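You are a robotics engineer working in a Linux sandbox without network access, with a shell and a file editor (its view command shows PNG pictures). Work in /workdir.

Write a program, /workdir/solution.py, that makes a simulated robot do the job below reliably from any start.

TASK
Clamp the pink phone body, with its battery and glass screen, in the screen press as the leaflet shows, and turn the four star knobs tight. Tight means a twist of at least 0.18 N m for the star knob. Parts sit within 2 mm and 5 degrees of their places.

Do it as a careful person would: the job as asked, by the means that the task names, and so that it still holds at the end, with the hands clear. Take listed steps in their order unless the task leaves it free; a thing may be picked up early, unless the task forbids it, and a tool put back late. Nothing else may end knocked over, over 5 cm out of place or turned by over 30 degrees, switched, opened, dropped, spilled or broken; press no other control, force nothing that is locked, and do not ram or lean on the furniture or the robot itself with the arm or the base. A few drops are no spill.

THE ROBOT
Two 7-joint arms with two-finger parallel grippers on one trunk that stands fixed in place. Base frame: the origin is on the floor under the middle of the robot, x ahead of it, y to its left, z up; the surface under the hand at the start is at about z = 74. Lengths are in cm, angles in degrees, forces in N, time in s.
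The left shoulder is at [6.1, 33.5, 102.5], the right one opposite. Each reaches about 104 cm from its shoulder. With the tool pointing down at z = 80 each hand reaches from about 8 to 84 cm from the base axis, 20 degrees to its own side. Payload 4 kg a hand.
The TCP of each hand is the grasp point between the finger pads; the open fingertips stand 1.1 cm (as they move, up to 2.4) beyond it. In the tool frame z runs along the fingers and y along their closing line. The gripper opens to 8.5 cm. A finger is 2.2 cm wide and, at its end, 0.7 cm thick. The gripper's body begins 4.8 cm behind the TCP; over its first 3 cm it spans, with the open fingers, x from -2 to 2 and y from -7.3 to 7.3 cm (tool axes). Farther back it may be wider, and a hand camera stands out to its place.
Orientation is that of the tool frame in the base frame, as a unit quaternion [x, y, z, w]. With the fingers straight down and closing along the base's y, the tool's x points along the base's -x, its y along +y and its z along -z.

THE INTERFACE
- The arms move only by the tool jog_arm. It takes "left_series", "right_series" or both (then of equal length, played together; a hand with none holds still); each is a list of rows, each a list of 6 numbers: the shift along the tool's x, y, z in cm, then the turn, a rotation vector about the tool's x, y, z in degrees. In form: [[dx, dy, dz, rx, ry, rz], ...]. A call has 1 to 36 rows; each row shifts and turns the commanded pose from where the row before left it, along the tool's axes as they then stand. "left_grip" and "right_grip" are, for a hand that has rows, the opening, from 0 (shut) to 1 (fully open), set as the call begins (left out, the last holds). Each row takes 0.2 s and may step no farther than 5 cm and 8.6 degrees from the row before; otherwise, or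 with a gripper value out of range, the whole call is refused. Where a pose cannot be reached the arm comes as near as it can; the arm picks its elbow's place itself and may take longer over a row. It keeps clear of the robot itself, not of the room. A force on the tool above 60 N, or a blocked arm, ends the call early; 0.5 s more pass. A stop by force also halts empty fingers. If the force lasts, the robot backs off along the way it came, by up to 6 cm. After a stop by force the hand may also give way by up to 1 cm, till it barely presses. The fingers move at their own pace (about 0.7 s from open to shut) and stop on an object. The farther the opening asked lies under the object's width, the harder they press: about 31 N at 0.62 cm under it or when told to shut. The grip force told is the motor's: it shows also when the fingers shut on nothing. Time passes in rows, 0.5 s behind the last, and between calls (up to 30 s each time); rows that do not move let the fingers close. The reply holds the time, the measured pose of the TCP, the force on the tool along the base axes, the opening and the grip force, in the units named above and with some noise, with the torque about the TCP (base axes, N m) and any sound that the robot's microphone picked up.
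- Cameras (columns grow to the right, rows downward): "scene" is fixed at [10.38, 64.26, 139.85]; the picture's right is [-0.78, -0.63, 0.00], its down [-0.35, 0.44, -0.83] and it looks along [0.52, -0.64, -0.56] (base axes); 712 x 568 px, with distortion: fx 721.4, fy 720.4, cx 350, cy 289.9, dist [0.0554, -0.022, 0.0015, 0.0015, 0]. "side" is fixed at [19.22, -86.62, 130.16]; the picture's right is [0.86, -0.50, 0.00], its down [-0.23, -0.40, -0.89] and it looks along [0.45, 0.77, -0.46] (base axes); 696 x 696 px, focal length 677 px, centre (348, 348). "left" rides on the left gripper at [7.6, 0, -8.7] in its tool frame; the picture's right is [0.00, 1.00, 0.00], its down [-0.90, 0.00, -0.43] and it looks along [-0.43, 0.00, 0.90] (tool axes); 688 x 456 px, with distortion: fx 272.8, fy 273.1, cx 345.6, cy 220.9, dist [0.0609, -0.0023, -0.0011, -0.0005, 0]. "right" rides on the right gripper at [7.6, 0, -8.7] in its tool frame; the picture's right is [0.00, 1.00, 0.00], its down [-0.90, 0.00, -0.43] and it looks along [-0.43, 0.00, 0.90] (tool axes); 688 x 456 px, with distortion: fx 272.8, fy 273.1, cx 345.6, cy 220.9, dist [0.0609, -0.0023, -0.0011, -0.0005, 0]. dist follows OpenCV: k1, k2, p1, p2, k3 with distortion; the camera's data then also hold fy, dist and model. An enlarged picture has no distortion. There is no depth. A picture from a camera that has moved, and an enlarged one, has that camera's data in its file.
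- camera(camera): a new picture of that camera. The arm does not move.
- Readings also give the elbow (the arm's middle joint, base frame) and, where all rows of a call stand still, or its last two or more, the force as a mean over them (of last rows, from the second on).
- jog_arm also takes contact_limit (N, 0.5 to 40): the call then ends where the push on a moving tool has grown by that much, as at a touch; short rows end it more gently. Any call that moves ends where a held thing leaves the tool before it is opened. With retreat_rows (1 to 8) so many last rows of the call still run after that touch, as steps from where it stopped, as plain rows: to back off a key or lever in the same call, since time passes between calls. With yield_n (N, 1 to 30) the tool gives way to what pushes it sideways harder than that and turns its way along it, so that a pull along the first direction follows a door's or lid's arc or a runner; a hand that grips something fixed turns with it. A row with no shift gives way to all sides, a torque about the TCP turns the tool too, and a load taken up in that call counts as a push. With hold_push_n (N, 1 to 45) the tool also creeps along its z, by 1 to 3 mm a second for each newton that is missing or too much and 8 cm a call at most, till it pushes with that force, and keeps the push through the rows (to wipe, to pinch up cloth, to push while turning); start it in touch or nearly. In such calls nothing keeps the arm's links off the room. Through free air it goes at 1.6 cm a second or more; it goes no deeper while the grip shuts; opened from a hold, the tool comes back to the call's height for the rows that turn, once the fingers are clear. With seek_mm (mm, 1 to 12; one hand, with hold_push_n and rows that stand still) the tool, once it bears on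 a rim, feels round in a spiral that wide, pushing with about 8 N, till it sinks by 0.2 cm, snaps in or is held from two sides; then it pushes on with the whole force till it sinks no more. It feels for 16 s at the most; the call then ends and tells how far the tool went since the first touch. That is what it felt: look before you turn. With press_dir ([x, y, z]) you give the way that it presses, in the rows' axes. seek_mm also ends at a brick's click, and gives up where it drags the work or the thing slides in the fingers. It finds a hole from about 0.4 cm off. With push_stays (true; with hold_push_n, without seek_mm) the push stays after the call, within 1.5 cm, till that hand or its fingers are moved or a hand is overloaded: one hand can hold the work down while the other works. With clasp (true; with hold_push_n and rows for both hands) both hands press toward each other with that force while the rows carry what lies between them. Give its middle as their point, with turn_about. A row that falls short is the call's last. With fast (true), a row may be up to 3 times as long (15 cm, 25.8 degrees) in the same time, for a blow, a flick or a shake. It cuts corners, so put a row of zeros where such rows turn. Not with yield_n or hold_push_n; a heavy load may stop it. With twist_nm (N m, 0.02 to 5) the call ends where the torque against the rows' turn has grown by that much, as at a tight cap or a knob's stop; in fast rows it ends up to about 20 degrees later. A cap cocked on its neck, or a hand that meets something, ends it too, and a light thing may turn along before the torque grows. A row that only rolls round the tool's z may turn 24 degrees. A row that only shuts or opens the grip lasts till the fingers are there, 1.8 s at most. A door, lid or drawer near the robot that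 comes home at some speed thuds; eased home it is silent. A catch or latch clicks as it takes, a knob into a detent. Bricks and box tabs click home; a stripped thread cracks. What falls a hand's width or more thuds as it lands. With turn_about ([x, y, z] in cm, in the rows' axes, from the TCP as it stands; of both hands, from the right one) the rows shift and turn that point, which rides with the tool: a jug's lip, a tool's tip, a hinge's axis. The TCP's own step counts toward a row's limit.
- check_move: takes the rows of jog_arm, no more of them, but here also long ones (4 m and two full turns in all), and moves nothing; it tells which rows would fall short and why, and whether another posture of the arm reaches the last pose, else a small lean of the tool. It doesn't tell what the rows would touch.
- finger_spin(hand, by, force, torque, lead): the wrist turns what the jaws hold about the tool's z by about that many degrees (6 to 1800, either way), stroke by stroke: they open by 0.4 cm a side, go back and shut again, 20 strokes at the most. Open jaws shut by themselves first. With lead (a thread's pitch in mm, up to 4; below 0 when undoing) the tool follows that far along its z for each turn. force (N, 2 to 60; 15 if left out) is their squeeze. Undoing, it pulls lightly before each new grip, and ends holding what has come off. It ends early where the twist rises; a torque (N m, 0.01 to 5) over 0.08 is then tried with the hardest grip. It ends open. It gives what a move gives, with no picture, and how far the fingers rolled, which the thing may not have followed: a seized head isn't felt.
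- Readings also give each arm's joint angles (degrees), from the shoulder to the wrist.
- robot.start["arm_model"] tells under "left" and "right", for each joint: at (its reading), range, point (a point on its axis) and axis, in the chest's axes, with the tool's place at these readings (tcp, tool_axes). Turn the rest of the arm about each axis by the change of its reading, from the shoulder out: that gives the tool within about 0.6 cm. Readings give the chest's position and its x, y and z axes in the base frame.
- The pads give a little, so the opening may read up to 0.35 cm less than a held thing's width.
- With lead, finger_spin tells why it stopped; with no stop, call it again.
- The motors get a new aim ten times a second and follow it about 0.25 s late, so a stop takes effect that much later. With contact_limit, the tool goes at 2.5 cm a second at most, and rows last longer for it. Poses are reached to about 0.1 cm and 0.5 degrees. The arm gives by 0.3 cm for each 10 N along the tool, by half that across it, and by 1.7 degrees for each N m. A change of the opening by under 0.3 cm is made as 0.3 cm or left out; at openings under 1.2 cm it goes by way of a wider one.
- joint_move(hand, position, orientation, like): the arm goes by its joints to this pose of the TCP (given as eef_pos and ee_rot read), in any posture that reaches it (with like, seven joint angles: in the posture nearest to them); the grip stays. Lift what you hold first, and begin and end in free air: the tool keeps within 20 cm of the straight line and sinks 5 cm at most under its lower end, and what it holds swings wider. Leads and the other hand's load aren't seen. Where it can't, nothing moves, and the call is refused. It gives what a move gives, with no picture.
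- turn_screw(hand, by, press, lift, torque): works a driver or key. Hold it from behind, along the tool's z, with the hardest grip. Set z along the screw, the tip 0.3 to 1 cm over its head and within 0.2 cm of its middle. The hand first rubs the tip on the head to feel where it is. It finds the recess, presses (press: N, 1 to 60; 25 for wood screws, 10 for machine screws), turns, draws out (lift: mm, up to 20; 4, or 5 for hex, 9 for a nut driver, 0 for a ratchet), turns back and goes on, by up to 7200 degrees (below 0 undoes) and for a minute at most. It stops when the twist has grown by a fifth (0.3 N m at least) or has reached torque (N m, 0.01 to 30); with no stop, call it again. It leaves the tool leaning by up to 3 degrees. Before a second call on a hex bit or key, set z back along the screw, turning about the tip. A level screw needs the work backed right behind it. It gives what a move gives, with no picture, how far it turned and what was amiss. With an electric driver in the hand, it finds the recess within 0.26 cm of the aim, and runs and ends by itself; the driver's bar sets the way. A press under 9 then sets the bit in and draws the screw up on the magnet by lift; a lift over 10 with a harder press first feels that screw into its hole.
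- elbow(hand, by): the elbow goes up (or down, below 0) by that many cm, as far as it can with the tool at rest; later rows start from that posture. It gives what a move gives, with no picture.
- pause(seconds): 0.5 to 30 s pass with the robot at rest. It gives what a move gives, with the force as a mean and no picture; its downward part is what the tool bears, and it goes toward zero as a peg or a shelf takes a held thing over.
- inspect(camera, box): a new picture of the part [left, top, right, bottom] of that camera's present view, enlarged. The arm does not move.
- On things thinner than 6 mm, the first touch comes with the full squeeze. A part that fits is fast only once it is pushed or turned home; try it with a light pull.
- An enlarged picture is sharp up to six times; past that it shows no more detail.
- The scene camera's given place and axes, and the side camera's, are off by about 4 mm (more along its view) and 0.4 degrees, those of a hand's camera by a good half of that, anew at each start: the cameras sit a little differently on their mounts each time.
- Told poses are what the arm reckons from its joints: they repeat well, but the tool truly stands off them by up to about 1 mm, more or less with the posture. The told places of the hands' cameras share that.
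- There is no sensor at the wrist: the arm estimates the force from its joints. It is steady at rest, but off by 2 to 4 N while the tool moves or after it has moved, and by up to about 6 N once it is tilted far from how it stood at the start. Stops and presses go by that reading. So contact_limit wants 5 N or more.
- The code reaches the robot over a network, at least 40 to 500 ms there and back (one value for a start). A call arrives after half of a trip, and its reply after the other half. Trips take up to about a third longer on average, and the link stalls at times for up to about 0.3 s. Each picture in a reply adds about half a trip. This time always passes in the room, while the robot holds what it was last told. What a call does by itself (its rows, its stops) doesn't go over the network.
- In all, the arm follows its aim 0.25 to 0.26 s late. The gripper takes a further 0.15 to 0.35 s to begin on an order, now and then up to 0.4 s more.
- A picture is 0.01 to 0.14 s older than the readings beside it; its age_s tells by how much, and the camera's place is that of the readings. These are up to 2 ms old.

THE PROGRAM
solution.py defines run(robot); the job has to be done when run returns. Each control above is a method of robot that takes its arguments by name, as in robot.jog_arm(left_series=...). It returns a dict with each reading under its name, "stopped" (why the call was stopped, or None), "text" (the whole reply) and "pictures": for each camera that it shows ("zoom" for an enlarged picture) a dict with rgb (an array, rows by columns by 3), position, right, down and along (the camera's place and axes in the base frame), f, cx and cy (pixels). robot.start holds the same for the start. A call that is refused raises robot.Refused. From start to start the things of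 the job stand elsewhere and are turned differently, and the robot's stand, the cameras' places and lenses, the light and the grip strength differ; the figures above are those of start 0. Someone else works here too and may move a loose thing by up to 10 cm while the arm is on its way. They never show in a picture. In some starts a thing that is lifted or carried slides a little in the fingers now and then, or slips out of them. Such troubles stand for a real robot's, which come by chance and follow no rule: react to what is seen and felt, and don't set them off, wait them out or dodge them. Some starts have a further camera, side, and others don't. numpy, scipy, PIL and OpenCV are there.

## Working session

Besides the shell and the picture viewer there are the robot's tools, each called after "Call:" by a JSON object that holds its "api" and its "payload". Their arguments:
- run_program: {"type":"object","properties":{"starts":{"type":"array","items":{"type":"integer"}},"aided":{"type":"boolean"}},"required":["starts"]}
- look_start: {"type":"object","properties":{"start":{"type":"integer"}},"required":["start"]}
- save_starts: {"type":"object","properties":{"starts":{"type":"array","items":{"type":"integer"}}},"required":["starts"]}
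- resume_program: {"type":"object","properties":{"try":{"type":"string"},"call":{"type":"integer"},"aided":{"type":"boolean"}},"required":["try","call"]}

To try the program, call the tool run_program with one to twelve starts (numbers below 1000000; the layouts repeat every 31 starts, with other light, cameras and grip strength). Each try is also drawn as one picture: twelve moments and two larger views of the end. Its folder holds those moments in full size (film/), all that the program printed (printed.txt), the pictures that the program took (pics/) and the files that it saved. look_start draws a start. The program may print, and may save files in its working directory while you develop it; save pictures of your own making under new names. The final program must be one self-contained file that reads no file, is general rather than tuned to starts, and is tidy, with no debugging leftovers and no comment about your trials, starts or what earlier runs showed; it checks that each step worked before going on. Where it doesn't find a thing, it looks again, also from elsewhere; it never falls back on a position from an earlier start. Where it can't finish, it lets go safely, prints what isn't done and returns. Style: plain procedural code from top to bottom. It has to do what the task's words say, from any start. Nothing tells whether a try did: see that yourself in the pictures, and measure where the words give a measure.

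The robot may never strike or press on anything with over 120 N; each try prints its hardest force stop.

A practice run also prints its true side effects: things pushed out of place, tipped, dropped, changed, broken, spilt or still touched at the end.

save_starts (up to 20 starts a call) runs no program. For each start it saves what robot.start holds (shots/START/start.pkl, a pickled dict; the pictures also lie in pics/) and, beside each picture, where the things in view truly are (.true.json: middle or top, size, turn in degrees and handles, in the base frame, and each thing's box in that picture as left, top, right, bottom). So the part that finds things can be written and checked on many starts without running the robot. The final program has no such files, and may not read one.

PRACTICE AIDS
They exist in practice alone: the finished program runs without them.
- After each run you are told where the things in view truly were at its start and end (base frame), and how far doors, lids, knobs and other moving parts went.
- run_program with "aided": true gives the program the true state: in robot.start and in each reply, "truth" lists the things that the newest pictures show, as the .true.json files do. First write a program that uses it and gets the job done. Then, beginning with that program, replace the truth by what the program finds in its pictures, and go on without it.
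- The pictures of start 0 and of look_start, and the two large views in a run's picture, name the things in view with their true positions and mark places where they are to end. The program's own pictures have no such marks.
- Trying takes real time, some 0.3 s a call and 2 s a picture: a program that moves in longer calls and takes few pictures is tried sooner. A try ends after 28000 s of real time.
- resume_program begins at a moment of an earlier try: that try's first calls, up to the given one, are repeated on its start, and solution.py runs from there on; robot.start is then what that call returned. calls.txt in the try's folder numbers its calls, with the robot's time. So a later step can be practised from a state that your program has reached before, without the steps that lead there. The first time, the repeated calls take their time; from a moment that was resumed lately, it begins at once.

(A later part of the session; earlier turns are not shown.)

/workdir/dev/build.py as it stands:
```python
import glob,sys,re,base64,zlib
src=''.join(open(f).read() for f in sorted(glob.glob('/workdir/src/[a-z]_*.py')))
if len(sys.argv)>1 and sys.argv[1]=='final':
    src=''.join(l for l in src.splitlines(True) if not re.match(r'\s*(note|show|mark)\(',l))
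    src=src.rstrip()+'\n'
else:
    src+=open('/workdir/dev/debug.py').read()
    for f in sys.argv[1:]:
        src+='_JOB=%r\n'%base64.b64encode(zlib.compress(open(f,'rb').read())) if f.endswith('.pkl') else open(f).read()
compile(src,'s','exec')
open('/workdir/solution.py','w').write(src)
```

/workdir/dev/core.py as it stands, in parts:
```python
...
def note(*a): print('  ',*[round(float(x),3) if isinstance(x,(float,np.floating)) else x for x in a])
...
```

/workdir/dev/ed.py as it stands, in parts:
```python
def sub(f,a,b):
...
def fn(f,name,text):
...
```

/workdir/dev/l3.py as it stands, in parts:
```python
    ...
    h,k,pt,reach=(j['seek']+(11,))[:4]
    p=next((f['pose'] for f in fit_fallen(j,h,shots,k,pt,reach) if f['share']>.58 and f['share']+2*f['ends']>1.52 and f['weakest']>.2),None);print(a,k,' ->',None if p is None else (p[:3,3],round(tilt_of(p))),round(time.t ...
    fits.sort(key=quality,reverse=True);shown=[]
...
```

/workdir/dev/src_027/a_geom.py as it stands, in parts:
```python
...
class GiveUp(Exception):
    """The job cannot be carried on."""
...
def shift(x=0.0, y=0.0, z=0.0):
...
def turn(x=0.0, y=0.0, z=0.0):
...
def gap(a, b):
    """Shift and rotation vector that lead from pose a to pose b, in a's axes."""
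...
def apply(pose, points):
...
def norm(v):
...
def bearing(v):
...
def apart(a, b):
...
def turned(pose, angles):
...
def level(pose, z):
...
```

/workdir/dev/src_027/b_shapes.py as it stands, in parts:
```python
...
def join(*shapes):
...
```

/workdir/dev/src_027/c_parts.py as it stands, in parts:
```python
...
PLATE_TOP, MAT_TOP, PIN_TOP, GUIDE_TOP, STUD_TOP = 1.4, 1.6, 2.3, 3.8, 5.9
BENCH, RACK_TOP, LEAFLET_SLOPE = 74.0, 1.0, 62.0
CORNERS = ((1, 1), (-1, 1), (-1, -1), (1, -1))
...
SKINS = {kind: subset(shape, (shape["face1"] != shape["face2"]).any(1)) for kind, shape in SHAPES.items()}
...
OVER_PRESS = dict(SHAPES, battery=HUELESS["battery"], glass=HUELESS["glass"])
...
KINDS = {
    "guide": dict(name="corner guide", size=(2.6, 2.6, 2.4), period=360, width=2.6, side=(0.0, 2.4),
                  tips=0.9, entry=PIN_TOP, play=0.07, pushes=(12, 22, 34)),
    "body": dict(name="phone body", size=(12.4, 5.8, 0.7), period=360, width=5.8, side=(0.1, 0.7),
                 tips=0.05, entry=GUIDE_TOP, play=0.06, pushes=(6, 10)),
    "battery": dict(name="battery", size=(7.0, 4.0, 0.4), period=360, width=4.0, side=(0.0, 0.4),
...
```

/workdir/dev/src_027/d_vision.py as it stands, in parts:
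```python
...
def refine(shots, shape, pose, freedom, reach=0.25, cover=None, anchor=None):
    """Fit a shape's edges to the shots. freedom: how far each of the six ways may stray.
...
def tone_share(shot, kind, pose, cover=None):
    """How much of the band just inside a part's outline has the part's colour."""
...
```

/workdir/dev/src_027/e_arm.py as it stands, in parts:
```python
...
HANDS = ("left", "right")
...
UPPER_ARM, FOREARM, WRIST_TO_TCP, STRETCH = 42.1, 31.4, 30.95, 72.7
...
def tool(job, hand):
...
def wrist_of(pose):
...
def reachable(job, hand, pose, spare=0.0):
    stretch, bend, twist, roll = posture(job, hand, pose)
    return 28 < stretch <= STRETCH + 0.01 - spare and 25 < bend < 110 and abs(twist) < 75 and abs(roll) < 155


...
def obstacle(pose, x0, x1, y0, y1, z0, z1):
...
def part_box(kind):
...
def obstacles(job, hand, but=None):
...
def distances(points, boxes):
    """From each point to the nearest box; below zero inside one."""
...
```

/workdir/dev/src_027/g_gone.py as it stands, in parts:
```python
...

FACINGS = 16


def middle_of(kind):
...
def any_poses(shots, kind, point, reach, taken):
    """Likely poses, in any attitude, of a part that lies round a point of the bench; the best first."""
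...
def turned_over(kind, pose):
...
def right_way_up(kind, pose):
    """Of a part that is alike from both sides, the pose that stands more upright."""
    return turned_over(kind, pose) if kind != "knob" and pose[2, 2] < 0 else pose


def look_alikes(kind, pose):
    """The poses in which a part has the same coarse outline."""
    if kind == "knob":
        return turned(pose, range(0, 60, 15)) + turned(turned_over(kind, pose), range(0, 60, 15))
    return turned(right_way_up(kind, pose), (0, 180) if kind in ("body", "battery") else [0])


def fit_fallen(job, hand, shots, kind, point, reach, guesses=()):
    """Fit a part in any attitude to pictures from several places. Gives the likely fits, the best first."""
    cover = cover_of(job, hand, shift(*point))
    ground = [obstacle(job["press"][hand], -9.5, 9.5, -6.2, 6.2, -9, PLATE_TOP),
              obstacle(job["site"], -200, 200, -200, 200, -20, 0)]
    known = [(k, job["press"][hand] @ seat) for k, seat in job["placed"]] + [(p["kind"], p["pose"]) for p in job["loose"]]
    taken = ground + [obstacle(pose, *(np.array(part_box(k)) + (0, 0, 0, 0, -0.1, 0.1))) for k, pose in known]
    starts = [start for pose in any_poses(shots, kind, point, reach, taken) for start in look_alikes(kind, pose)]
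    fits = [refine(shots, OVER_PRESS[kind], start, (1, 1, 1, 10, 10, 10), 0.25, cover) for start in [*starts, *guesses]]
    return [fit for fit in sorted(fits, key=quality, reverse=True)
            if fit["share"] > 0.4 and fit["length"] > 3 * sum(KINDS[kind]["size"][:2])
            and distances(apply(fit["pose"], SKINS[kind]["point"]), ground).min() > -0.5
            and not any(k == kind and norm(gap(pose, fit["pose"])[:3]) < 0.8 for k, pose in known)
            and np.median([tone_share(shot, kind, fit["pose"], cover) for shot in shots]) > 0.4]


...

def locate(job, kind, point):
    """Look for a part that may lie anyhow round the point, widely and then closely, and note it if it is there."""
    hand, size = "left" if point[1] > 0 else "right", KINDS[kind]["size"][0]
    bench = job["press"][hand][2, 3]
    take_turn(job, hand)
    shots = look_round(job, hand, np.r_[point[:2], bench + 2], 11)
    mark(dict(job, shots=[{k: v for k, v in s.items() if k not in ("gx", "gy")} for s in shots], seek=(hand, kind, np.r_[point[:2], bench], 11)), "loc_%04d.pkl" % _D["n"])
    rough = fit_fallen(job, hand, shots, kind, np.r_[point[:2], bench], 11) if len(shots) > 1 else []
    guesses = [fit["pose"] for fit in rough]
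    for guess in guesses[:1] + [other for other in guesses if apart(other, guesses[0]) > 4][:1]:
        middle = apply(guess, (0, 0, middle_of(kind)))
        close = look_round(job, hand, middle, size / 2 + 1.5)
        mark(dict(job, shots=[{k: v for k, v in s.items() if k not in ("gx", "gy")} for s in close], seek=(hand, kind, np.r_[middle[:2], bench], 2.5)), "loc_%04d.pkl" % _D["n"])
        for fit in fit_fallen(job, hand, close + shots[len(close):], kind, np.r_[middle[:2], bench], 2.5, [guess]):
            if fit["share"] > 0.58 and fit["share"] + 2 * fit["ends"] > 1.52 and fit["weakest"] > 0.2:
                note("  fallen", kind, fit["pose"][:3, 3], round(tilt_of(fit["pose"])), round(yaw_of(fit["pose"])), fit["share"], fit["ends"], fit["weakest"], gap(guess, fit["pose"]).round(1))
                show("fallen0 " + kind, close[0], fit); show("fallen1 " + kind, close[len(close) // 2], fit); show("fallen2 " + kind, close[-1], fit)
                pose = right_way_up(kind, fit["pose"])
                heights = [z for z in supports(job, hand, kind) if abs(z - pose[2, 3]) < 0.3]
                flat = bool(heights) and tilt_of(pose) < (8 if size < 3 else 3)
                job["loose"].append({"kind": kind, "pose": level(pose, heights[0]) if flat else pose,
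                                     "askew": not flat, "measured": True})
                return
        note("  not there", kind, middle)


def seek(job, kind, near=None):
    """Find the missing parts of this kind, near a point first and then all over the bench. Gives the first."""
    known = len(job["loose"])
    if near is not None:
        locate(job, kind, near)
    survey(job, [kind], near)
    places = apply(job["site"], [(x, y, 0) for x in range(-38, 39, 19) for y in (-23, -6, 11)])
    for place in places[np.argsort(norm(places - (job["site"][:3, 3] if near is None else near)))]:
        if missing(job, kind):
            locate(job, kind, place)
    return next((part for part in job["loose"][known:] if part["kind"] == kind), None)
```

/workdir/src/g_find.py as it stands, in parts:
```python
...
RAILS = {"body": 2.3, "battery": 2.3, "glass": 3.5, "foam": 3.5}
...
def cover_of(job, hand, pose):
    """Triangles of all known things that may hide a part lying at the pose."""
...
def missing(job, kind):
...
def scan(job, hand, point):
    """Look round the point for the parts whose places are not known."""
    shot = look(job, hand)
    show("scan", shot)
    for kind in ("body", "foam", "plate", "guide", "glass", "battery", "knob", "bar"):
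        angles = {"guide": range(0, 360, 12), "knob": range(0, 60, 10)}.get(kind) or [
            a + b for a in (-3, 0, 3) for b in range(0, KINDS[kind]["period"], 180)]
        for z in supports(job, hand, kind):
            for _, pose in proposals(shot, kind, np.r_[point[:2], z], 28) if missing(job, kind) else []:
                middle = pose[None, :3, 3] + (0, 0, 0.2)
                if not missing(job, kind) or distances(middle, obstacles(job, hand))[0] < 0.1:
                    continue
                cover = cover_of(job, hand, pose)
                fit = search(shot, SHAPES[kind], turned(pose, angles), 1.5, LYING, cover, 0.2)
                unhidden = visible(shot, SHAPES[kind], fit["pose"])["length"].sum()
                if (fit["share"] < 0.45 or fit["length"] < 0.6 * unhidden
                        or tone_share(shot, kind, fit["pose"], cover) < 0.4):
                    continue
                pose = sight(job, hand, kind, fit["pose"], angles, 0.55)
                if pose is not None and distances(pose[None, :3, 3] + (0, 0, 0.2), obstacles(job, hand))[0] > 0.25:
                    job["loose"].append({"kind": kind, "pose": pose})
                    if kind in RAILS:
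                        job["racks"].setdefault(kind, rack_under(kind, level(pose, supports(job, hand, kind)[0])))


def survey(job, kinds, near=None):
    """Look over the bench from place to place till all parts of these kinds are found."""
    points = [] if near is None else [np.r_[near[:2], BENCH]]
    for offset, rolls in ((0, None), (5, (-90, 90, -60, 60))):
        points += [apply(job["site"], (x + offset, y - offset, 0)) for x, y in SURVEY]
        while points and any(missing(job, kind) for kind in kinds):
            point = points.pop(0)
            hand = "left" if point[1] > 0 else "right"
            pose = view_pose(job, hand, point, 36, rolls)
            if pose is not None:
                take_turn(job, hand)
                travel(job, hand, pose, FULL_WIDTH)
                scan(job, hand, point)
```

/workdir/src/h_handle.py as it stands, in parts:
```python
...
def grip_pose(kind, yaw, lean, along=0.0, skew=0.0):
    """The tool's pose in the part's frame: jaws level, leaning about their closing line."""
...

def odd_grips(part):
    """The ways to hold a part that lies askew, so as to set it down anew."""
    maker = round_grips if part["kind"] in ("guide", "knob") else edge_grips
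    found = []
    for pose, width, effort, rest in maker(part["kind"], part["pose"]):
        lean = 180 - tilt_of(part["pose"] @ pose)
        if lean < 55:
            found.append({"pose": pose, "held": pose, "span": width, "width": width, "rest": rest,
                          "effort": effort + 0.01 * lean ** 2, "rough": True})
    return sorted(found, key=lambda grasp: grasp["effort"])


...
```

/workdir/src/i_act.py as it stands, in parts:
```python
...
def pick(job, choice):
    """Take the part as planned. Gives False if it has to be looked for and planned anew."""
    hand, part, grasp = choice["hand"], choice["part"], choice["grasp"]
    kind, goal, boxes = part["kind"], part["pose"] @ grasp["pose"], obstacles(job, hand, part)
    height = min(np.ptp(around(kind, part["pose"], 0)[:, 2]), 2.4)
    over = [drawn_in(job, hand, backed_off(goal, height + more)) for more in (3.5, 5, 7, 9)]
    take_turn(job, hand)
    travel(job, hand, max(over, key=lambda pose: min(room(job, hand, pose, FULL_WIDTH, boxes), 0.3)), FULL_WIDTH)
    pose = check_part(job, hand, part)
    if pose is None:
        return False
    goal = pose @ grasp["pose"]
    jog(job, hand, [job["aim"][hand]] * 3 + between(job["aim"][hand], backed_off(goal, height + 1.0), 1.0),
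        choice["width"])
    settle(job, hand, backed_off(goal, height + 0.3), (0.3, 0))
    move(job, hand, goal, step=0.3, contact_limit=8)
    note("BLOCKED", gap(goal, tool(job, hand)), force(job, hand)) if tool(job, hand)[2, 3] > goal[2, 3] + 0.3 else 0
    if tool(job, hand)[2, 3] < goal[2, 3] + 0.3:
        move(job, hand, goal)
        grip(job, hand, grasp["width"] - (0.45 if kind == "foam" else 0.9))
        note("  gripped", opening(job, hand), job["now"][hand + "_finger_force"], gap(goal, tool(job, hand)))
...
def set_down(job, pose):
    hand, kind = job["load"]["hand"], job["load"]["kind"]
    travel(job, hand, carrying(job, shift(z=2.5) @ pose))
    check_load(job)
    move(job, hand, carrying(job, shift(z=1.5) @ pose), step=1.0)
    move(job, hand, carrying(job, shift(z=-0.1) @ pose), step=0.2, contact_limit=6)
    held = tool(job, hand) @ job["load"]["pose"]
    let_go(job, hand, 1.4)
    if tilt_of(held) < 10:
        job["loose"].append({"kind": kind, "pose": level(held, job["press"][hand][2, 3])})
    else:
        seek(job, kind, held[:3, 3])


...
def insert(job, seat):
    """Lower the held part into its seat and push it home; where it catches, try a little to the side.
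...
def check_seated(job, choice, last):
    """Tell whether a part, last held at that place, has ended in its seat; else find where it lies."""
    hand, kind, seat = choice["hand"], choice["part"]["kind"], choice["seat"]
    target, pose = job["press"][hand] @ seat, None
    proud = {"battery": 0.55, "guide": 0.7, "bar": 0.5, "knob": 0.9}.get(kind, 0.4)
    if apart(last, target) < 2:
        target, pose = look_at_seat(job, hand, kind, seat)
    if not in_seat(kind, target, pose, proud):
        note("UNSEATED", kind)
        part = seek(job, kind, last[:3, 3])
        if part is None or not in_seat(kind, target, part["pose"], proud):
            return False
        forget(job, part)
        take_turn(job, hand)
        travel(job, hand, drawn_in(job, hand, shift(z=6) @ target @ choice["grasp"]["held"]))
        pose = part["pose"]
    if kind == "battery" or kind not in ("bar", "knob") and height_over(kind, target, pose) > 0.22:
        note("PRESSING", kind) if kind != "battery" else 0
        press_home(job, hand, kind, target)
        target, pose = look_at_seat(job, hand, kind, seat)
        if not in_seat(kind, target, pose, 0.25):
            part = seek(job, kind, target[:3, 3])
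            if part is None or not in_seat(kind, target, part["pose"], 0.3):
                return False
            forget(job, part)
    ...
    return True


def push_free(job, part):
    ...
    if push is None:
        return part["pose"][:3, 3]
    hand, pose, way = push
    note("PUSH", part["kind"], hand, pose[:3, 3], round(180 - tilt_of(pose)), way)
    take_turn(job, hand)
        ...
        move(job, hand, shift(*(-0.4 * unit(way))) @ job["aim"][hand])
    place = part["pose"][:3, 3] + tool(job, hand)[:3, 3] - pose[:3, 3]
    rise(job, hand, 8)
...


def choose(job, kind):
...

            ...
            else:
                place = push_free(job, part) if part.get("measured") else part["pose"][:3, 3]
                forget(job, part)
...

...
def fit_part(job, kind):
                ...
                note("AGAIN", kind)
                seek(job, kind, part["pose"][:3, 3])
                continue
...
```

```bash
cd /workdir; python - <<'E'
import sys; sys.path.insert(0,'dev')
from ed import *
sub('g_gone.py','''FACINGS = 16
''','''FACINGS = 16
MARKED = ("body", "battery", "glass")  # flat parts with a face that has to be up
''')
sub('g_gone.py','''    """Of a part that is alike from both sides, the pose that stands more upright."""''','''    """Of a part with the same outline from both sides, the pose that stands more upright."""''')
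sub('g_gone.py','''    return turned(right_way_up(kind, pose), (0, 180) if kind in ("body", "battery") else [0])
''','''    pose = right_way_up(kind, pose)
    return [pose, pose @ turn(z=180), turned_over(kind, pose)] if kind in MARKED else [pose]


def face_down(kind, pose):
    return kind in MARKED and pose[2, 2] < 0


def far_fetched(kind, pose):
    """The share of its edges that a fit forfeits where no markings can bear it out."""
    return 0.15 * (kind in RAILS and abs(pose[2, 2]) < 0.5) + 0.15 * face_down(kind, pose)
''')
fn('g_gone.py','fit_fallen','''def fit_fallen(job, hand, shots, kind, point, reach, guesses):
    """Fit a part in any attitude to pictures from several places. Gives the likely fits, the best first."""
    cover = cover_of(job, hand, shift(*point))
    ground = [obstacle(job["press"][hand], -9.5, 9.5, -6.2, 6.2, -9, PLATE_TOP),
              obstacle(job["site"], -200, 200, -200, 200, -20, 0)]
    known = [(k, job["press"][hand] @ seat) for k, seat in job["placed"]]
    known += [(part["kind"], part["pose"]) for part in job["loose"]]
    taken = ground + [obstacle(pose, *(np.array(part_box(k)) + (0, 0, 0, 0, -0.2, 0.25))) for k, pose in known]
    starts = [start for pose in any_poses(shots, kind, point, reach, taken) + guesses
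              for start in look_alikes(kind, pose)]
    fits = [refine(shots, OVER_PRESS[kind], start, (1, 1, 1, 10, 10, 10), 0.25, cover) for start in starts + guesses]
    fits = [dict(fit, **{key: fit[key] - far_fetched(kind, fit["pose"]) for key in ("share", "weakest")})
            for fit in fits if not face_down(kind, fit["pose"]) or distances(fit["pose"][None, :3, 3], taken) > 0]
    return [fit for fit in sorted(fits, key=quality, reverse=True)
            if fit["share"] > 0.4 and fit["length"] > 3 * sum(KINDS[kind]["size"][:2])
            and distances(apply(fit["pose"], SKINS[kind]["point"]), ground).min() > -0.5
            and not any(k == kind and norm(gap(pose, fit["pose"])[:3]) < 0.8 for k, pose in known)
            and np.median([tone_share(shot, kind, fit["pose"], cover) for shot in shots]) > 0.4]
''')
sub('g_gone.py','''def locate(job, kind, point):
    """Look for a part that may lie anyhow round the point, widely and then closely, and note it if it is there."""
''','''def locate(job, kind, near):
    """Look for a part that may lie anyhow near the pose, widely and then closely, and note it if it is there."""
    point = near[:3, 3]
''')
sub('g_gone.py','''np.r_[point[:2], bench], 11) if len''','''np.r_[point[:2], bench], 11, [near]) if len''')
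sub('g_gone.py','''                job["loose"].append({"kind": kind, "pose": level(pose, heights[0]) if flat else pose,
                                     "askew": not flat, "measured": True})
''','''                over = face_down(kind, fit["pose"])
                job["loose"].append({"kind": kind, "pose": level(pose, heights[0]) if flat else pose,
                                     "askew": over or not flat, "face down": over, "measured": True})
''')
fn('g_gone.py','seek','''def seek(job, kind, near=None):
    """Find the missing parts of this kind, near a pose first and then all over the bench. Gives the first."""
    known, job["glimpses"] = len(job["loose"]), []
    if near is not None:
        locate(job, kind, near)
    survey(job, [kind], near)
    places = [job["site"] @ shift(x, y) for x in range(-38, 39, 19) for y in (-23, -6, 11)]
    places.sort(key=lambda place: apart(place, job["site"] if near is None else near))
    places = [pose for k, pose in job["glimpses"] if k == kind] + places
    for k, place in enumerate(places):
        if missing(job, kind) and all(apart(place, earlier) > 3 for earlier in places[:k]):
            locate(job, kind, place)
    return next((part for part in job["loose"][known:] if part["kind"] == kind), None)
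''')
sub('g_find.py','''np.r_[near[:2], BENCH]''','''np.r_[near[:2, 3], BENCH]''')
sub('g_find.py','''                if not missing(job, kind) or distances(middle, obstacles(job, hand))[0] < 0.1:
''','''                if not missing(job, kind) or pose[0, 3] < BENCH_FRONT or distances(middle, obstacles(job, hand)) < 0.1:
''')
sub('g_find.py','''                if pose is not None and distances(pose[None, :3, 3] + (0, 0, 0.2), obstacles(job, hand))[0] > 0.25:
''','''                if pose is None:
                    job["glimpses"].append((kind, fit["pose"]))
                elif distances(pose[None, :3, 3] + (0, 0, 0.2), obstacles(job, hand)) > 0.25:
''')
sub('c_parts.py','BENCH, RACK_TOP, LEAFLET_SLOPE = 74.0, 1.0, 62.0','BENCH, BENCH_FRONT, RACK_TOP, LEAFLET_SLOPE = 74.0, 24.0, 1.0, 62.0')
sub('i_act.py','seek(job, kind, held[:3, 3])','seek(job, kind, held)')
sub('i_act.py','part = seek(job, kind, last[:3, 3])','part = seek(job, kind, last)')
sub('i_act.py','            seek(job, kind, last[:3, 3])','            seek(job, kind, last)')
sub('i_act.py','seek(job, kind, target[:3, 3])','seek(job, kind, target)')
sub('i_act.py','seek(job, kind, part["pose"][:3, 3])','seek(job, kind, part["pose"])')
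sub('i_act.py','        return part["pose"][:3, 3]\n','        return part["pose"]\n')
sub('i_act.py','''    place = part["pose"][:3, 3] + tool(job, hand)[:3, 3] - pose[:3, 3]''','''    place = shift(*(tool(job, hand) - pose)[:2, 3]) @ part["pose"]''')
sub('i_act.py','''if part.get("measured") else part["pose"][:3, 3]''','''if part.get("measured") else part["pose"]''')
sub('h_handle.py','''def odd_grips(part):''','''def turning_grips(kind):
    """Steep grips at the end of a flat part, to stand it on its other end so that it tips over."""
    for yaw in (0, 180):
        for lean in (48, 54):
            yield (grip_pose(kind, yaw, lean, KINDS[kind]["size"][0] / 2 - 2), KINDS[kind]["width"], -2 * lean,
                   turn(y=-104) @ turn(z=-yaw))


def odd_grips(part):''')
sub('h_handle.py','''    maker = round_grips if part["kind"] in ("guide", "knob") else edge_grips
    found = []
    for pose, width, effort, rest in maker(part["kind"], part["pose"]):
''','''    kind, found = part["kind"], []
    ways = list((round_grips if kind in ("guide", "knob") else edge_grips)(kind, part["pose"]))
    if part.get("face down"):
        ways += turning_grips(kind)
    for pose, width, effort, rest in ways:
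''')
sub('e_arm.py','''    return 28 < stretch <= STRETCH + 0.01 - spare and 25 < bend < 110 and abs(twist) < 75 and abs(roll) < 155
''','''    across = bearing(wrist_of(pose) - job["shoulder"][hand]) * (-1 if hand == "left" else 1)
    return (28 < stretch <= STRETCH + 0.01 - spare and across < 75
            and 25 < bend < 110 and abs(twist) < 75 and abs(roll) < 155)
''')
open('src/y_begin.py','w').write('''# ---------------------------------------------------------------- the job

def begin(robot):
    """The record of all that is known about the robot and the bench."""
    job = {"robot": robot, "now": robot.start, "load": None, "caution": 1.0,
           "aim": {}, "doubt": dict.fromkeys(HANDS, 1.0), "shoulder": {}, "lens": {}, "mount": {}, "correction": {},
           "press": {}, "leaflet": None, "racks": {}, "views": [], "glimpses": [],
           "loose": [], "placed": [], "misses": [], "turned": {}}
'''+open('src/y_begin.py').read().split('1.0)}\n',1)[1])
E
grep -n "seek(\|locate(" src/*.py; cat dev/xe.py; sed -i 's/pt,reach) if/pt,reach,[shift(*pt)]) if/' dev/l3.py dev/l4.py; python dev/l3.py 027_start40:403 027_start40:424 027_start40:532 027_start44:403 027_start44:415 027_start44:409 027_start44:527 027_start44:563 | grep -- "->"
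```

```text
src/g_gone.py:145:def locate(job, kind, near):
src/g_gone.py:173:def seek(job, kind, near=None):
src/g_gone.py:177:        locate(job, kind, near)
src/g_gone.py:184:            locate(job, kind, place)
src/i_act.py:109:        seek(job, kind, held)
src/i_act.py:294:        part = seek(job, kind, last)
src/i_act.py:306:            part = seek(job, kind, target)
src/i_act.py:341:        seek(job, kind)
src/i_act.py:356:                locate(job, kind, place)
src/i_act.py:392:                seek(job, kind, part["pose"])
src/i_act.py:405:            seek(job, kind, last)

_deliver=deliver;_dropped=set();_rng=[]
def deliver(job,choice):
    kind=job['load']['kind'];key=(kind,len(job['placed']));hand=choice['hand']
    if not _rng: _rng.append(np.random.default_rng(int(_tm.time()*1000)%100000))
    r=_rng[0]
    if 'seat' in choice and key not in _dropped:
        _dropped.add(key)
        if r.random()<{'guide':.8,'knob':1,'bar':1}.get(kind,.3):
            seat=choice['seat'];goal=drawn_in(job,hand,carrying(job,job['press'][hand]@seat@shift(z=KINDS[kind]['entry']-seat[2,3]+HOVER)))
            start=job['aim'][hand]
            for up in (0,2,4,7,11,16,22):
                poses=route(job,hand,goal,min(start[2,3],goal[2,3])+up)
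                fine=[p for a,b in zip([start]+poses,poses) for p in between(a,b,1.8)]
                if way_is_clear(job,hand,[p for p in fine if all(apart(p,q)>.5 or norm(gap(p,q)[3:])>5 for q in(start,goal))],opening(job,hand)): break
            d=r.uniform(2,16);k=next((i for i,p in enumerate(poses) if apart(p,goal)<d),0)
            jog(job,hand,poses[:max(k-1,1)])
            note('DROP',kind,round(d))
            try: jog(job,hand,poses[max(k-1,1):max(k-1,1)+2]+[poses[min(max(k-1,1)+1,len(poses)-1)]]*2,min(opening(job,hand)+1.2,8.5))
            except Slipped: pass
            raise Slipped
    return _deliver(job,choice)
def finish(): print(' '.join(l.split()[2][:4].lower()+(':'+l.split()[3][:3] if l.split()[2]=='DROP' else '') for l in _D['log'] if l.split()[2] not in('SLIPPED','UNSEATED'))[-500:],'cpu %.0f real %.0f'%(_tm.process_time(),_tm.time()-_D['t']))
027_start40:403 battery  -> None 5
027_start40:424 battery  -> (array([56.877, 21.149, 74.847]), 15) 5
027_start40:532 battery  -> (array([56.87 , 21.143, 74.917]), 16) 5
027_start44:403 battery  -> (array([60.347,  1.236, 76.6  ]), 175) 5
027_start44:415 battery  -> (array([50.16 ,  7.211, 74.412]), 179) 4
027_start44:409 battery  -> None 4
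027_start44:527 battery  -> None 5
027_start44:563 battery  -> None 5Traceback (most recent call last):
  File "<stdin>", line 116, in <module>
IndexError: list index out of range
```

```bash
cd /workdir; python - <<'E'
import sys; sys.path.insert(0,'dev')
from ed import *
rest=open('dev/src_027/y_begin.py').read().split('1.0)}\n',1)[1]
open('src/y_begin.py','w').write('''# ---------------------------------------------------------------- the job

def begin(robot):
    """The record of all that is known about the robot and the bench."""
    job = {"robot": robot, "now": robot.start, "load": None, "caution": 1.0,
           "aim": {}, "doubt": dict.fromkeys(HANDS, 1.0), "shoulder": {}, "lens": {}, "mount": {}, "correction": {},
           "press": {}, "leaflet": None, "racks": {}, "views": [], "glimpses": [],
           "loose": [], "placed": [], "misses": [], "turned": {}}
'''+rest)
sub('g_gone.py','''            for fit in fits if not face_down(kind, fit["pose"]) or distances(fit["pose"][None, :3, 3], taken) > 0]
''','''            for fit in fits if not face_down(kind, fit["pose"])
            or distances(apply(fit["pose"], [(0, 0, middle_of(kind))]), taken) > 0]
''')
E
cat > dev/xf.py <<'E'

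_fit_part=fit_part
def fit_part(job,kind):
    if kind in MARKED:
        part=next(p for p in job['loose'] if p['kind']==kind)
        part.update({'askew':True,'face down':True});note('FLIPTEST',kind)
    _fit_part(job,kind)
    if kind=='glass': raise GiveUp('test over')
E
python dev/l3.py 027_start44:403 027_start44:476 | grep -- "->"; python dev/build.py dev/xf.py
```

```text
027_start44:403 battery  -> (array([50.167,  7.191, 74.331]), 179) 5
027_start44:476 battery  -> (array([50.153,  7.173, 74.338]), 180) 5
```

Call:
{"api": "run_program", "payload": {"starts": [33,40,44,50]}}

```text
start 33: the program ran to its end; ended at 582 s after 340 calls; force stops 0; side effects: none; picture: runs/028_start33/film.png
truly, at the start (base frame, cm): corner guide middle [45.1, 15.2, 75.2], turned -165.0 degrees; corner guide middle [53.7, 16.9, 75.2], turned -45.0 degrees; corner guide middle [75.6, 18.4, 75.2], turned 59.0 degrees; corner guide middle [51.0, -9.8, 75.2], turned -170.0 degrees; pink phone body middle [51.1, 37.1, 75.3], turned 36.0 degrees; slim battery middle [56.4, 29.8, 75.2], turned 36.0 degrees; glass screen middle [69.1, 35.1, 75.1], turned -1.0 degrees; foam pad middle [69.0, 26.1, 75.3], turned -1.0 degrees; pressure plate middle [57.6, -23.0, 74.5], turned 52.0 degrees; cross bar middle [61.9, -6.2, 74.5], turned -92.0 degrees; cross bar middle [94.3, -19.0, 74.5], turned 49.0 degrees; star knob middle [44.9, -4.0, 75.0], turned -175.0 degrees; star knob middle [77.4, -1.0, 75.0], turned 52.0 degrees; star knob middle [67.6, -20.6, 75.0], turned -123.0 degrees; star knob middle [83.6, -32.4, 75.0], turned -151.0 degrees; parts rest middle [53.8, 33.5, 74.5], turned -54.0 degrees
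truly, at the end (base frame, cm): corner guide middle [68.2, 4.0, 76.6], turned -90.0 degrees; corner guide middle [68.2, 15.9, 76.6], turned 0.0 degrees; corner guide middle [62.8, 15.9, 76.6], turned 90.0 degrees; corner guide middle [62.9, 4.0, 76.6], turned 180.0 degrees; pink phone body middle [65.6, 9.9, 75.9], turned -90.0 degrees; slim battery middle [65.6, 11.1, 76.1], turned -90.0 degrees; glass screen middle [65.5, 9.9, 76.4], turned -90.0 degrees; foam pad middle [68.9, 26.0, 75.3], turned -3.0 degrees; pressure plate middle [57.6, -23.0, 74.5], turned 52.0 degrees; cross bar middle [61.9, -6.2, 74.5], turned -92.0 degrees; star knob middle [44.9, -4.0, 75.0], turned -175.0 degrees; star knob middle [77.4, -1.0, 75.0], turned 52.0 degrees; star knob middle [67.6, -20.6, 75.0], turned -123.0 degrees; star knob middle [83.6, -32.4, 75.0], turned -151.0 degrees; purple cell middle [57.4, -44.5, 77.6], turned -90.0 degrees; purple cell middle [57.4, -48.5, 77.6], turned -90.0 degrees
Not finished: test over. Still to do: foam pad, pressure plate, cross bar, star knob, tightening the star knobs.
[170 277s] FLIPTEST body; [179 296s] SLIPPED body [51.09 37.08 79.01]; [218 367s] FLIPTEST battery; [228 385s] ASIDE battery [49.47 12.01 73.99] 0 0.0; [273 460s] FLIPTEST glass; [283 478s] ASIDE glass [49.47 12.01 74.01] 0 0.0; [284 481s] SLIPPED glass [61.33 26.16 82.57]; [308 528s] ASIDE glass [49.47 12.01 74.01] 0 0.0; [340 582s] END cpu 54 real 677

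start 40: the program ran to its end; ended at 563 s after 367 calls; force stops 0; side effects: none; picture: runs/028_start40/film.png
truly, at the start (base frame, cm): corner guide middle [48.1, 19.2, 75.2], turned -133.0 degrees; corner guide middle [56.9, -4.0, 75.2], turned 83.0 degrees; corner guide middle [44.4, -5.2, 75.2], turned -137.0 degrees; corner guide middle [72.8, 5.1, 75.2], turned 152.0 degrees; pink phone body middle [49.8, 40.6, 75.3], turned 17.0 degrees; slim battery middle [52.4, 31.9, 75.2], turned 17.0 degrees; glass screen middle [69.9, 37.5, 75.1], turned -21.0 degrees; foam pad middle [66.7, 29.1, 75.3], turned -21.0 degrees; pressure plate middle [54.0, -16.0, 74.5], turned 18.0 degrees; cross bar middle [42.0, 4.8, 74.5], turned 45.0 degrees; cross bar middle [66.8, -8.2, 74.5], turned 86.0 degrees; star knob middle [57.5, -25.7, 75.0], turned 117.0 degrees; star knob middle [66.2, -29.6, 75.0], turned 170.0 degrees; star knob middle [67.7, -21.5, 75.0], turned -105.0 degrees; star knob middle [75.4, -21.1, 75.0], turned -89.0 degrees; purple cell middle [52.4, -36.5, 77.6], turned -90.0 degrees
truly, at the end (base frame, cm): corner guide middle [57.8, 4.0, 76.6], turned 180.0 degrees; corner guide middle [57.9, 15.9, 76.6], turned 90.0 degrees; corner guide middle [63.2, 4.0, 76.6], turned -90.0 degrees; corner guide middle [63.2, 15.9, 76.6], turned 0.0 degrees; pink phone body middle [60.6, 9.9, 75.9], turned -90.0 degrees; slim battery middle [60.6, 11.1, 76.1], turned -90.0 degrees; glass screen middle [60.5, 9.9, 76.4], turned -90.0 degrees; foam pad middle [66.7, 29.1, 75.3], turned -21.0 degrees; pressure plate middle [54.0, -16.0, 74.5], turned 18.0 degrees; cross bar middle [42.0, 4.8, 74.5], turned 45.0 degrees; cross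 bar middle [66.8, -8.2, 74.5], turned 86.0 degrees; star knob middle [57.5, -25.7, 75.0], turned 117.0 degrees; star knob middle [66.2, -29.6, 75.0], turned 170.0 degrees; star knob middle [67.7, -21.5, 75.0], turned -105.0 degrees; star knob middle [75.4, -21.1, 75.0], turned -89.0 degrees; purple cell middle [52.4, -44.5, 77.6], turned -90.0 degrees
Not finished: test over. Still to do: foam pad, pressure plate, cross bar, star knob, tightening the star knobs.
[148 207s] MISSED guide; [149 208s] AGAIN guide; [186 271s] FLIPTEST body; [196 286s] ASIDE body [44.47 19.9  73.97] 0 0.0; [227 327s] FLIPTEST battery; [238 348s] ASIDE battery [40.48 19.94 77.49] 104 0.0; [268 409s] ASIDE battery [40.48 19.94 77.49] 104 0.0; [325 505s] FLIPTEST glass; [335 520s] ASIDE glass [44.47 19.9  73.97] 0 0.0; [367 563s] END cpu 63 real 669

start 44: the program ran to its end; ended at 486 s after 328 calls; force stops 0; side effects: none; picture: runs/028_start44/film.png
truly, at the start (base frame, cm): corner guide middle [73.4, 10.1, 75.2], turned 12.0 degrees; corner guide middle [46.6, 3.9, 75.2], turned -134.0 degrees; corner guide middle [56.2, -13.0, 75.2], turned 71.0 degrees; corner guide middle [46.7, -22.8, 75.2], turned -124.0 degrees; pink phone body middle [47.0, 23.6, 75.3], turned 6.0 degrees; slim battery middle [47.9, 14.7, 75.2], turned 6.0 degrees; glass screen middle [71.5, 30.2, 75.1], turned 0.0 degrees; foam pad middle [71.5, 21.2, 75.3], turned 0.0 degrees; pressure plate middle [64.4, -30.2, 74.5], turned 85.0 degrees; cross bar middle [67.9, -13.8, 74.5], turned -83.0 degrees; cross bar middle [75.6, -28.2, 74.5], turned 81.0 degrees; star knob middle [37.2, -16.5, 75.0], turned 159.0 degrees; star knob middle [89.6, -26.2, 75.0], turned -162.0 degrees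; star knob middle [58.8, -20.2, 75.0], turned 28.0 degrees; star knob middle [71.2, -4.7, 75.0], turned 26.0 degrees; parts rest middle [47.4, 19.1, 74.5], turned -84.0 degrees
truly, at the end (base frame, cm): corner guide middle [63.2, 5.9, 76.6], turned 0.0 degrees; corner guide middle [57.8, -6.0, 76.6], turned 180.0 degrees; corner guide middle [57.8, 5.9, 76.6], turned 90.0 degrees; corner guide middle [63.2, -6.0, 76.6], turned -90.0 degrees; pink phone body middle [60.6, -0.1, 75.9], turned -90.0 degrees; slim battery middle [60.6, 1.1, 76.1], turned -90.0 degrees; glass screen middle [60.5, -0.1, 76.4], turned 90.0 degrees; foam pad middle [71.5, 21.2, 75.3], turned 0.0 degrees; pressure plate middle [64.4, -30.2, 74.5], turned 85.0 degrees; cross bar middle [67.9, -13.8, 74.5], turned -83.0 degrees; cross bar middle [75.6, -28.2, 74.5], turned 81.0 degrees; star knob middle [37.2, -16.5, 75.0], turned 159.0 degrees; star knob middle [89.6, -26.2, 75.0], turned -162.0 degrees; star knob middle [58.8, -20.2, 75.0], turned 28.0 degrees; star knob middle [71.2, -4.7, 75.0], turned 26.0 degrees; purple cell middle [52.4, -46.5, 77.6], turned -90.0 degrees
Not finished: test over. Still to do: foam pad, pressure plate, cross bar, star knob, tightening the star knobs.
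[166 230s] FLIPTEST body; [176 245s] ASIDE body [44.48 -2.04 73.77] 0 0.0; [207 288s] FLIPTEST battery; [217 304s] ASIDE battery [44.49  1.96 73.75] 0 0.0; [285 415s] FLIPTEST glass; [295 430s] ASIDE glass [44.48 -2.04 73.77] 0 0.0; [328 486s] END cpu 30 real 610

start 50: the program ran to its end; ended at 1125 s after 666 calls; force stops 0; side effects: none; picture: runs/028_start50/film.png
truly, at the start (base frame, cm): corner guide middle [78.8, -36.7, 75.2], turned 163.0 degrees; corner guide middle [51.7, -45.3, 75.2], turned 118.0 degrees; corner guide middle [59.1, -19.6, 75.2], turned 94.0 degrees; corner guide middle [74.3, -12.2, 75.2], turned 32.0 degrees; pink phone body middle [42.3, 8.0, 75.3], turned 30.0 degrees; slim battery middle [46.8, 0.2, 75.2], turned 30.0 degrees; glass screen middle [63.4, 26.4, 75.1], turned -10.0 degrees; foam pad middle [61.8, 17.5, 75.3], turned -10.0 degrees; pressure plate middle [61.7, -33.7, 74.5], turned -5.0 degrees; cross bar middle [47.4, -31.4, 74.5], turned -155.0 degrees; cross bar middle [44.7, -15.1, 74.5], turned 99.0 degrees; star knob middle [73.2, -26.3, 75.0], turned 164.0 degrees; star knob middle [66.8, -41.5, 75.0], turned -74.0 degrees; star knob middle [61.2, -25.5, 75.0], turned 72.0 degrees; star knob middle [67.6, -18.6, 75.0], turned 104.0 degrees; parts rest middle [44.6, 4.1, 74.5], turned -60.0 degrees
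truly, at the end (base frame, cm): corner guide middle [57.9, -11.0, 76.6], turned 180.0 degrees; corner guide middle [63.2, -11.0, 76.6], turned -90.0 degrees; corner guide middle [57.9, 1.0, 76.6], turned 90.0 degrees; corner guide middle [63.2, 1.0, 76.6], turned 0.0 degrees; pink phone body middle [60.5, -5.1, 75.9], turned -90.0 degrees; slim battery middle [60.5, -3.9, 76.1], turned -90.0 degrees; glass screen middle [60.5, -4.9, 76.4], turned -90.0 degrees; foam pad middle [61.8, 17.5, 75.3], turned -10.0 degrees; pressure plate middle [61.7, -33.7, 74.5], turned -5.0 degrees; cross bar middle [47.4, -31.4, 74.5], turned -155.0 degrees; cross bar middle [44.7, -15.3, 74.5], turned 99.0 degrees; star knob middle [73.2, -26.3, 75.0], turned 164.0 degrees; star knob middle [66.8, -41.5, 75.0], turned -74.0 degrees; star knob middle [61.2, -25.5, 75.0], turned 72.0 degrees; star knob middle [67.6, -18.6, 75.0], turned 104.0 degrees; purple cell middle [52.4, -51.5, 77.6], turned -90.0 degrees
Not finished: test over. Still to do: foam pad, pressure plate, cross bar, star knob, tightening the star knobs.
D battery; [345 548s] AGAIN battery; [368 595s] MISSED battery; [369 596s] AGAIN battery; [392 643s] MISSED battery; [393 645s] AGAIN battery; [417 691s] ASIDE battery [36.52 -3.06 77.53] 104 0.0; [477 792s] FLIPTEST glass; [488 812s] ASIDE glass [40.5  -7.02 80.15] 104 0.0; [516 868s] MISSED glass; [517 870s] AGAIN glass; [541 920s] ASIDE glass [40.52 -7.06 74.04] 0 0.0; [549 933s] AGAIN glass; [572 980s] MISSED glass; [573 982s] AGAIN glass; [596 1026s] ASIDE glass [40.5  -7.02 80.15] 104 0.0; [624 1078s] ASIDE glass [40.5  -7.02 74.07] 0 0.0; [649 1107s] RETRY glass [0. 0.]; [666 1125s] END cpu 213 real 1301
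```

```bash
cd /workdir; grep -h calibrated runs/028*/log.txt runs/027_start44/log.txt | sed 's/  */ /g' | cut -c1-190; dev/lg 028_start44 207 260; echo; dev/lg 028_start50 320 420 | grep -v "not there"; echo; dev/lg 028_start33 170 200; dev/lg 028_start33 273 300;  dev/lg 028_start40 140 152
```

```text
[21 29s] calibrated left [ 0.17 0.01 -0.26 0.09 -0.22 0.09] [-10.01 65.47 73.94 -0.23 0.01 -0. ] [0.75 0.68 0.84 0.72 0.79 0.73]
[37 55s] calibrated right [ 0.21 -0.05 -0.23 0.1 -0.29 0.09] [-9.97 65.51 73.93 -0.14 -0.2 0.02] [0.74 0.82 0.82 0.92 0.77 0.89]
[21 22s] calibrated left [ 0.32 0.05 0.16 -0.09 -0.28 0.06] [-9.87 60.45 73.92 -0.26 -0.14 -0.1 ] [0.74 0.7 0.86 0.72 0.8 0.76]
[37 45s] calibrated right [ 0.2 -0.11 -0.02 -0.16 -0.12 -0.07] [-9.95 60.48 73.93 -0.32 -0.24 0.01] [0.74 0.72 0.83 0.73 0.8 0.69]
[21 25s] calibrated left [ 0.18 -0.3 0.05 0.02 -0.15 -0.11] [ 0.05 60.48 73.68 -0.29 -0.01 -0.06] [0.75 0.66 0.83 0.68 0.8 0.61]
[37 48s] calibrated right [ 0.27 -0.01 -0.58 -0.04 -0.08 0.08] [ 0.02 60.48 73.97 -0.3 -0.12 0.03] [0.76 0.9 0.85 0.85 0.8 0.93]
[23 34s] calibrated left [ 0.29 -0.38 -0.19 -0. -0.1 -0.01] [ 5.05 60.52 73.96 -0.21 -0.1 0.02] [0.72 0.64 0.84 0.58 0.78 0.7 ]
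[39 55s] calibrated right [ 0.09 -0.05 0.41 0.12 -0.02 0.04] [ 5.03 60.5 73.96 -0.32 -0.13 -0.02] [0.83 0.8 0.85 0.84 0.8 0.9 ]
[21 25s] calibrated left [ 0.2 -0.16 -0.22 0.05 -0.19 -0.01] [ 0.05 60.47 73.98 -0.31 -0.02 -0.17] [0.75 0.77 0.83 0.81 0.8 0.75]
[37 48s] calibrated right [ 0.27 -0.03 -0.58 -0.05 -0.06 0.02] [ 0.03 60.49 73.97 -0.32 -0.12 0.09] [0.76 0.77 0.85 0.83 0.81 0.82]
[53 71s] calibrated left [ 0.19 -0.17 -0.2 0.01 -0.18 -0.07] [ 0.04 60.46 73.97 -0.29 0.03 -0.14] [0.78 0.72 0.83 0.72 0.82 0.72]
[69 94s] calibrated right [ 0.31 -0.05 -0.56 -0.09 -0.14 0.07] [ 0.03 60.47 73.96 -0.3 -0.11 0.02] [0.8 0.84 0.82 0.74 0.8 0.73]
[207] PLACED body [-0.04 0.06 0.01 0.58 -0.08 -0.02] 0.83 0.34 0.96
[207] FLIPTEST battery
[207] PLAN battery left [0 0 -2.41 0 0 -180.] 5.4 [47.99 14.64 74.68] 0 []
[209] askew battery [-0.08 -0.05 -0.01 -0.01 0.07 -0.06] 0.87
[215] gripped 4.0 32.2 [-0.01 0.06 -0.06 -0.1 0.06 -0.03]
[217] held battery [-0.01 -0.06 0 -0.08 0.08 0.01] 0.92 0.9 0.7 4.0
[217] ASIDE battery [44.49 1.96 73.75] 0 0.0
[219] held battery [0 0 0 0.02 0.03 0.] 0.92 0.9 0.73 4.0
[223] PLAN battery left [0 0 -2.41 0 0 -180.] 5.4 [44.58 1.98 73.68] 0 ['seat']
[225] sight battery [44.58 1.97 73.69] [0 -0.01 0 0 0.01 0.] 0.93 0.9 46.09 0.71
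[231] gripped 4.0 25.9 [0.02 0.08 -0.19 0 -0.11 0.1]
[233] held battery [-0.01 -0.08 0 -0.05 0.16 -0.07] 0.93 0.9 0.73 4.0
[235] held battery [0 0 0 -0.07 0.15 -0.03] 0.8 0.75 0.55 4.0
[236] press [-0.03 0.03 0 0 0 -0.14] 0.83 0.54 35.87
[240] hover [0.06 -0.06 0.62 0.01 0.21 0.04] [0.2 0 0.3]
[241] <jog_arm> stopped in row 8 force
[241] entered [0.05 -0.04 0.38 0.01 0.21 0.04] 0.4 [-0.2 0.2 1.1]
[244] press [-0.02 0.04 0 0.02 0.09 -0.13] 0.77 0.56 60.5
[245] PLACED battery [0.04 -0.06 0.26 -0.05 -0.2 0.14] 0.9 0.9 0.66
[249] <jog_arm> stopped in row 12 force
[249] tamped 15 0.45
[253] <jog_arm> stopped in row 12 force
[253] tamped 15 0.24
[257] <jog_arm> stopped in row 14 force
[257] tamped 15 0.25

[334] fallen battery [42.75 -5.12 74.89] 171 39 0.65 0.72 0.59 [0 0 0.1 3.4 -1.2 -0.2]
[334] PLAN battery left [-2.65 0 -2.36 0 54. 0.] 5.4 [42.78 -5.07 74.49] 9 []
[337] askew battery [-0.07 0.05 -0.01 -0.1 0 0.08] 0.52
[343] gripped 3.12 0.0 [0.01 0.02 0.01 0.19 -0.04 -0.02]
[344] MISSED battery
[345] AGAIN battery
[358] fallen battery [42.47 -4.73 74.44] 177 36 0.6 0.69 0.56 [0 0 -0.1 1.8 0 0.1]
[358] PLAN battery left [2.42 0 -2.47 73.21 0 -164.44] 5.4 [42.45 -4.71 74.04] 3 []
[361] askew battery [-0.02 0.02 -0.03 -0.04 0.14 0.05] 0.51
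[367] gripped 3.12 0.1 [0.12 0.08 -0.12 0.25 -0.16 0.08]
[368] MISSED battery
[369] AGAIN battery
[382] fallen battery [41.67 -3.77 74.42] 177 -147 0.59 0.62 0.49 [0 0 0 -1.5 0.2 0.1]
[382] PLAN battery left [-2.42 0 -2.47 0 48. 0.] 5.4 [41.66 -3.75 74.02] 3 []
[385] askew battery [0.02 0.03 -0.05 0.05 -0.12 0.12] 0.52
[391] gripped 3.12 0.0 [0.15 0.11 -0.18 -0.16 0.13 0.07]
[392] MISSED battery
[393] AGAIN battery
[406] fallen battery [41.6 -3.55 74.38] 177 -148 0.63 0.71 0.58 [0 0 0 -2.1 0.4 0.1]
[406] PLAN battery left [-2.42 0 -2.47 0 48. 0.] 5.4 [41.58 -3.54 73.96] 0 []
[409] askew battery [-0.01 -0.01 0 0 -0.05 0.12] 0.48
[415] gripped 4.0 32.8 [0.02 -0.03 -0.02 0.17 0.12 0.15]
[417] held battery [-0.03 -0.02 0.01 -0.01 0.08 0.23] 0.49 0.12 1.0 4.0
[417] ASIDE battery [36.52 -3.06 77.53] 104 0.0
[419] held battery [-0.03 -0.01 0.06 -0.42 -1. 0.62] 0.51 0.13 1.0 4.0

[170] PLACED guide [-0.03 -0.03 0 0.01 0.18 0.03] 0.86 0.61 1.0
[170] FLIPTEST body
[170] PLAN body left [0 0 -2.03 0 0 -180.] 7.2 [51.05 37.15 74.94] 0 []
[172] askew body [0 -0.03 0.05 0.06 -0.02 -0.1] 0.93
[178] gripped 5.81 22.2 [0.03 0 -0.03 -0.39 -0.12 -0.02]
[179] SLIPPED body [51.09 37.08 79.01]
[193] fallen body [50.95 37.18 75.04] 1 33 0.86 0.89 0.82 [0 0 0 -0.1 -0.1 0.]
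[193] PLAN body left [0 0 -2.03 0 0 -180.] 7.2 [50.95 37.18 74.94] 0 ['seat']
[195] sight body [50.93 37.21 74.97] [-0.01 0.03 0.03 0.01 0.04 -0.03] 0.92 0.85 62.57 0.96
[273] PLACED battery [0.03 0.05 -0.07 0.05 0.01 0.14] 0.92 0.92 0.58
[273] FLIPTEST glass
[273] PLAN glass left [0.03 0 -1.98 0 0 -180.] 7.2 [69.11 35.19 74.92] 0 []
[275] askew glass [-0.05 -0.04 0.01 -0.03 -0.01 0.18] 0.86
[281] gripped 5.81 18.3 [0.03 -0.04 -0.05 0.26 -0.01 0.06]
[283] held glass [-0.01 0.03 -0.03 0 0.37 -0.22] 0.93 0.93 0.86 5.81
[283] ASIDE glass [49.47 12.01 74.01] 0 0.0
[284] <jog_arm> stopped in row 6 held thing left the tool
[284] SLIPPED glass [61.33 26.16 82.57]
[298] fallen glass [63.97 29.88 75.41] 12 -5 0.75 0.8 0.69 [0 0 -0.1 0.2 -0.5 0.]
[298] PLAN glass left [0.04 0 -2.11 -12.56 0 -179.56] 7.2 [63.97 29.88 75.41] 12 []
[300] askew glass [-0.07 -0.07 -0.09 0.47 0.42 -0.12] 0.86
[141] sight guide [72.77 5.01 73.92] [0.04 -0.02 0 0.01 0 -0.08] 0.96 0.93 18.27 1.0
[147] gripped 1.72 0.1 [-0.01 0.03 0 -0.21 0.07 -0.01]
[148] MISSED guide
[149] AGAIN guide
```

```bash
cd /workdir; dev/lg 028_start40 150 165; for f in runs/02[1-8]*/log.txt; do grep -H calibrated $f; done | sed 's/[][]/ /g; s/runs.//; s/.log.txt://' | python -c "
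import sys,numpy as np
R=[l.split() for l in sys.stdin]
Z=np.array([float(r[13]) for r in R]);print(len(Z),np.sort(Z)[:8],np.sort(Z)[-8:],Z.std())
for r in R:
    if abs(float(r[13])-73.95)>.09: print(' '.join(r))
"; ls runs/028_start44/pics | head -30 | tr '\n' ' '
```

```text
[161] fallen guide [74.3 13.83 73.94] 0 147 0.92 0.9 0.91 [0 0.1 0 1.3 -0.3 0.3]
[161] PLAN guide left [0 0.3 -3.33 0 0 90.] 4.0 [74.3 13.83 73.92] 0 ['seat']
[163] sight guide [74.3 13.82 73.92] [0 0 0 -0.01 0 -0.01] 0.94 0.91 19.62 1.0
106 [73.68 73.85 73.85 73.87 73.87 73.89 73.89 73.9 ] [74.   74.   74.01 74.01 74.01 74.04 74.04 74.11] 0.04623989021927029
021_start16 21 25s calibrated left 0.02 -0.08 -0.13 0.07 -0.06 -0.02 5.1 65.42 73.85 -0.27 0.04 -0.12 0.74 0.86 0.86 0.88 0.82 0.9
021_start17 21 24s calibrated left 0.23 -0.15 -0.35 0.09 -0.23 -0.01 5.15 65.62 74.11 -0.04 -0.08 -0.02 0.7 0.7 0.84 0.76 0.77 0.73
021_start5 21 25s calibrated left -0.07 -0.16 -0.23 -0.04 -0.21 -0.02 -9.95 60.49 73.85 -0.36 -0.03 -0.03 0.76 0.72 0.8 0.72 0.75 0.71
021_start5 37 50s calibrated right 0.18 -0.16 0.38 -0.05 0.23 0.04 -10.02 60.53 74.04 -0.36 -0.07 -0.1 0.74 0.72 0.81 0.72 0.81 0.73
022_start15 23 39s calibrated left 0.35 0.07 -0.39 0.02 -0.2 -0.04 -10.02 60.49 74.04 -0.21 0.09 -0. 0.76 0.87 0.87 0.92 0.8 0.91
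028_start44 21 25s calibrated left 0.18 -0.3 0.05 0.02 -0.15 -0.11 0.05 60.48 73.68 -0.29 -0.01 -0.06 0.75 0.66 0.83 0.68 0.8 0.61
000_left.json 000_left.png 000_right.json 000_right.png 000_scene.json 000_scene.png 000_side.json 000_side.png 001_left.json 001_left.png 002_right.json 002_right.png 003_scene.json 003_scene.png 004_left.json 004_left.png 005_right.json 005_right.png 010_left.json 010_left.png 011_zoom.json 011_zoom.png 012_zoom.json 012_zoom.png 017_left.json 017_left.png 018_zoom.json 018_zoom.png 019_zoom.json 019_zoom.png 
```

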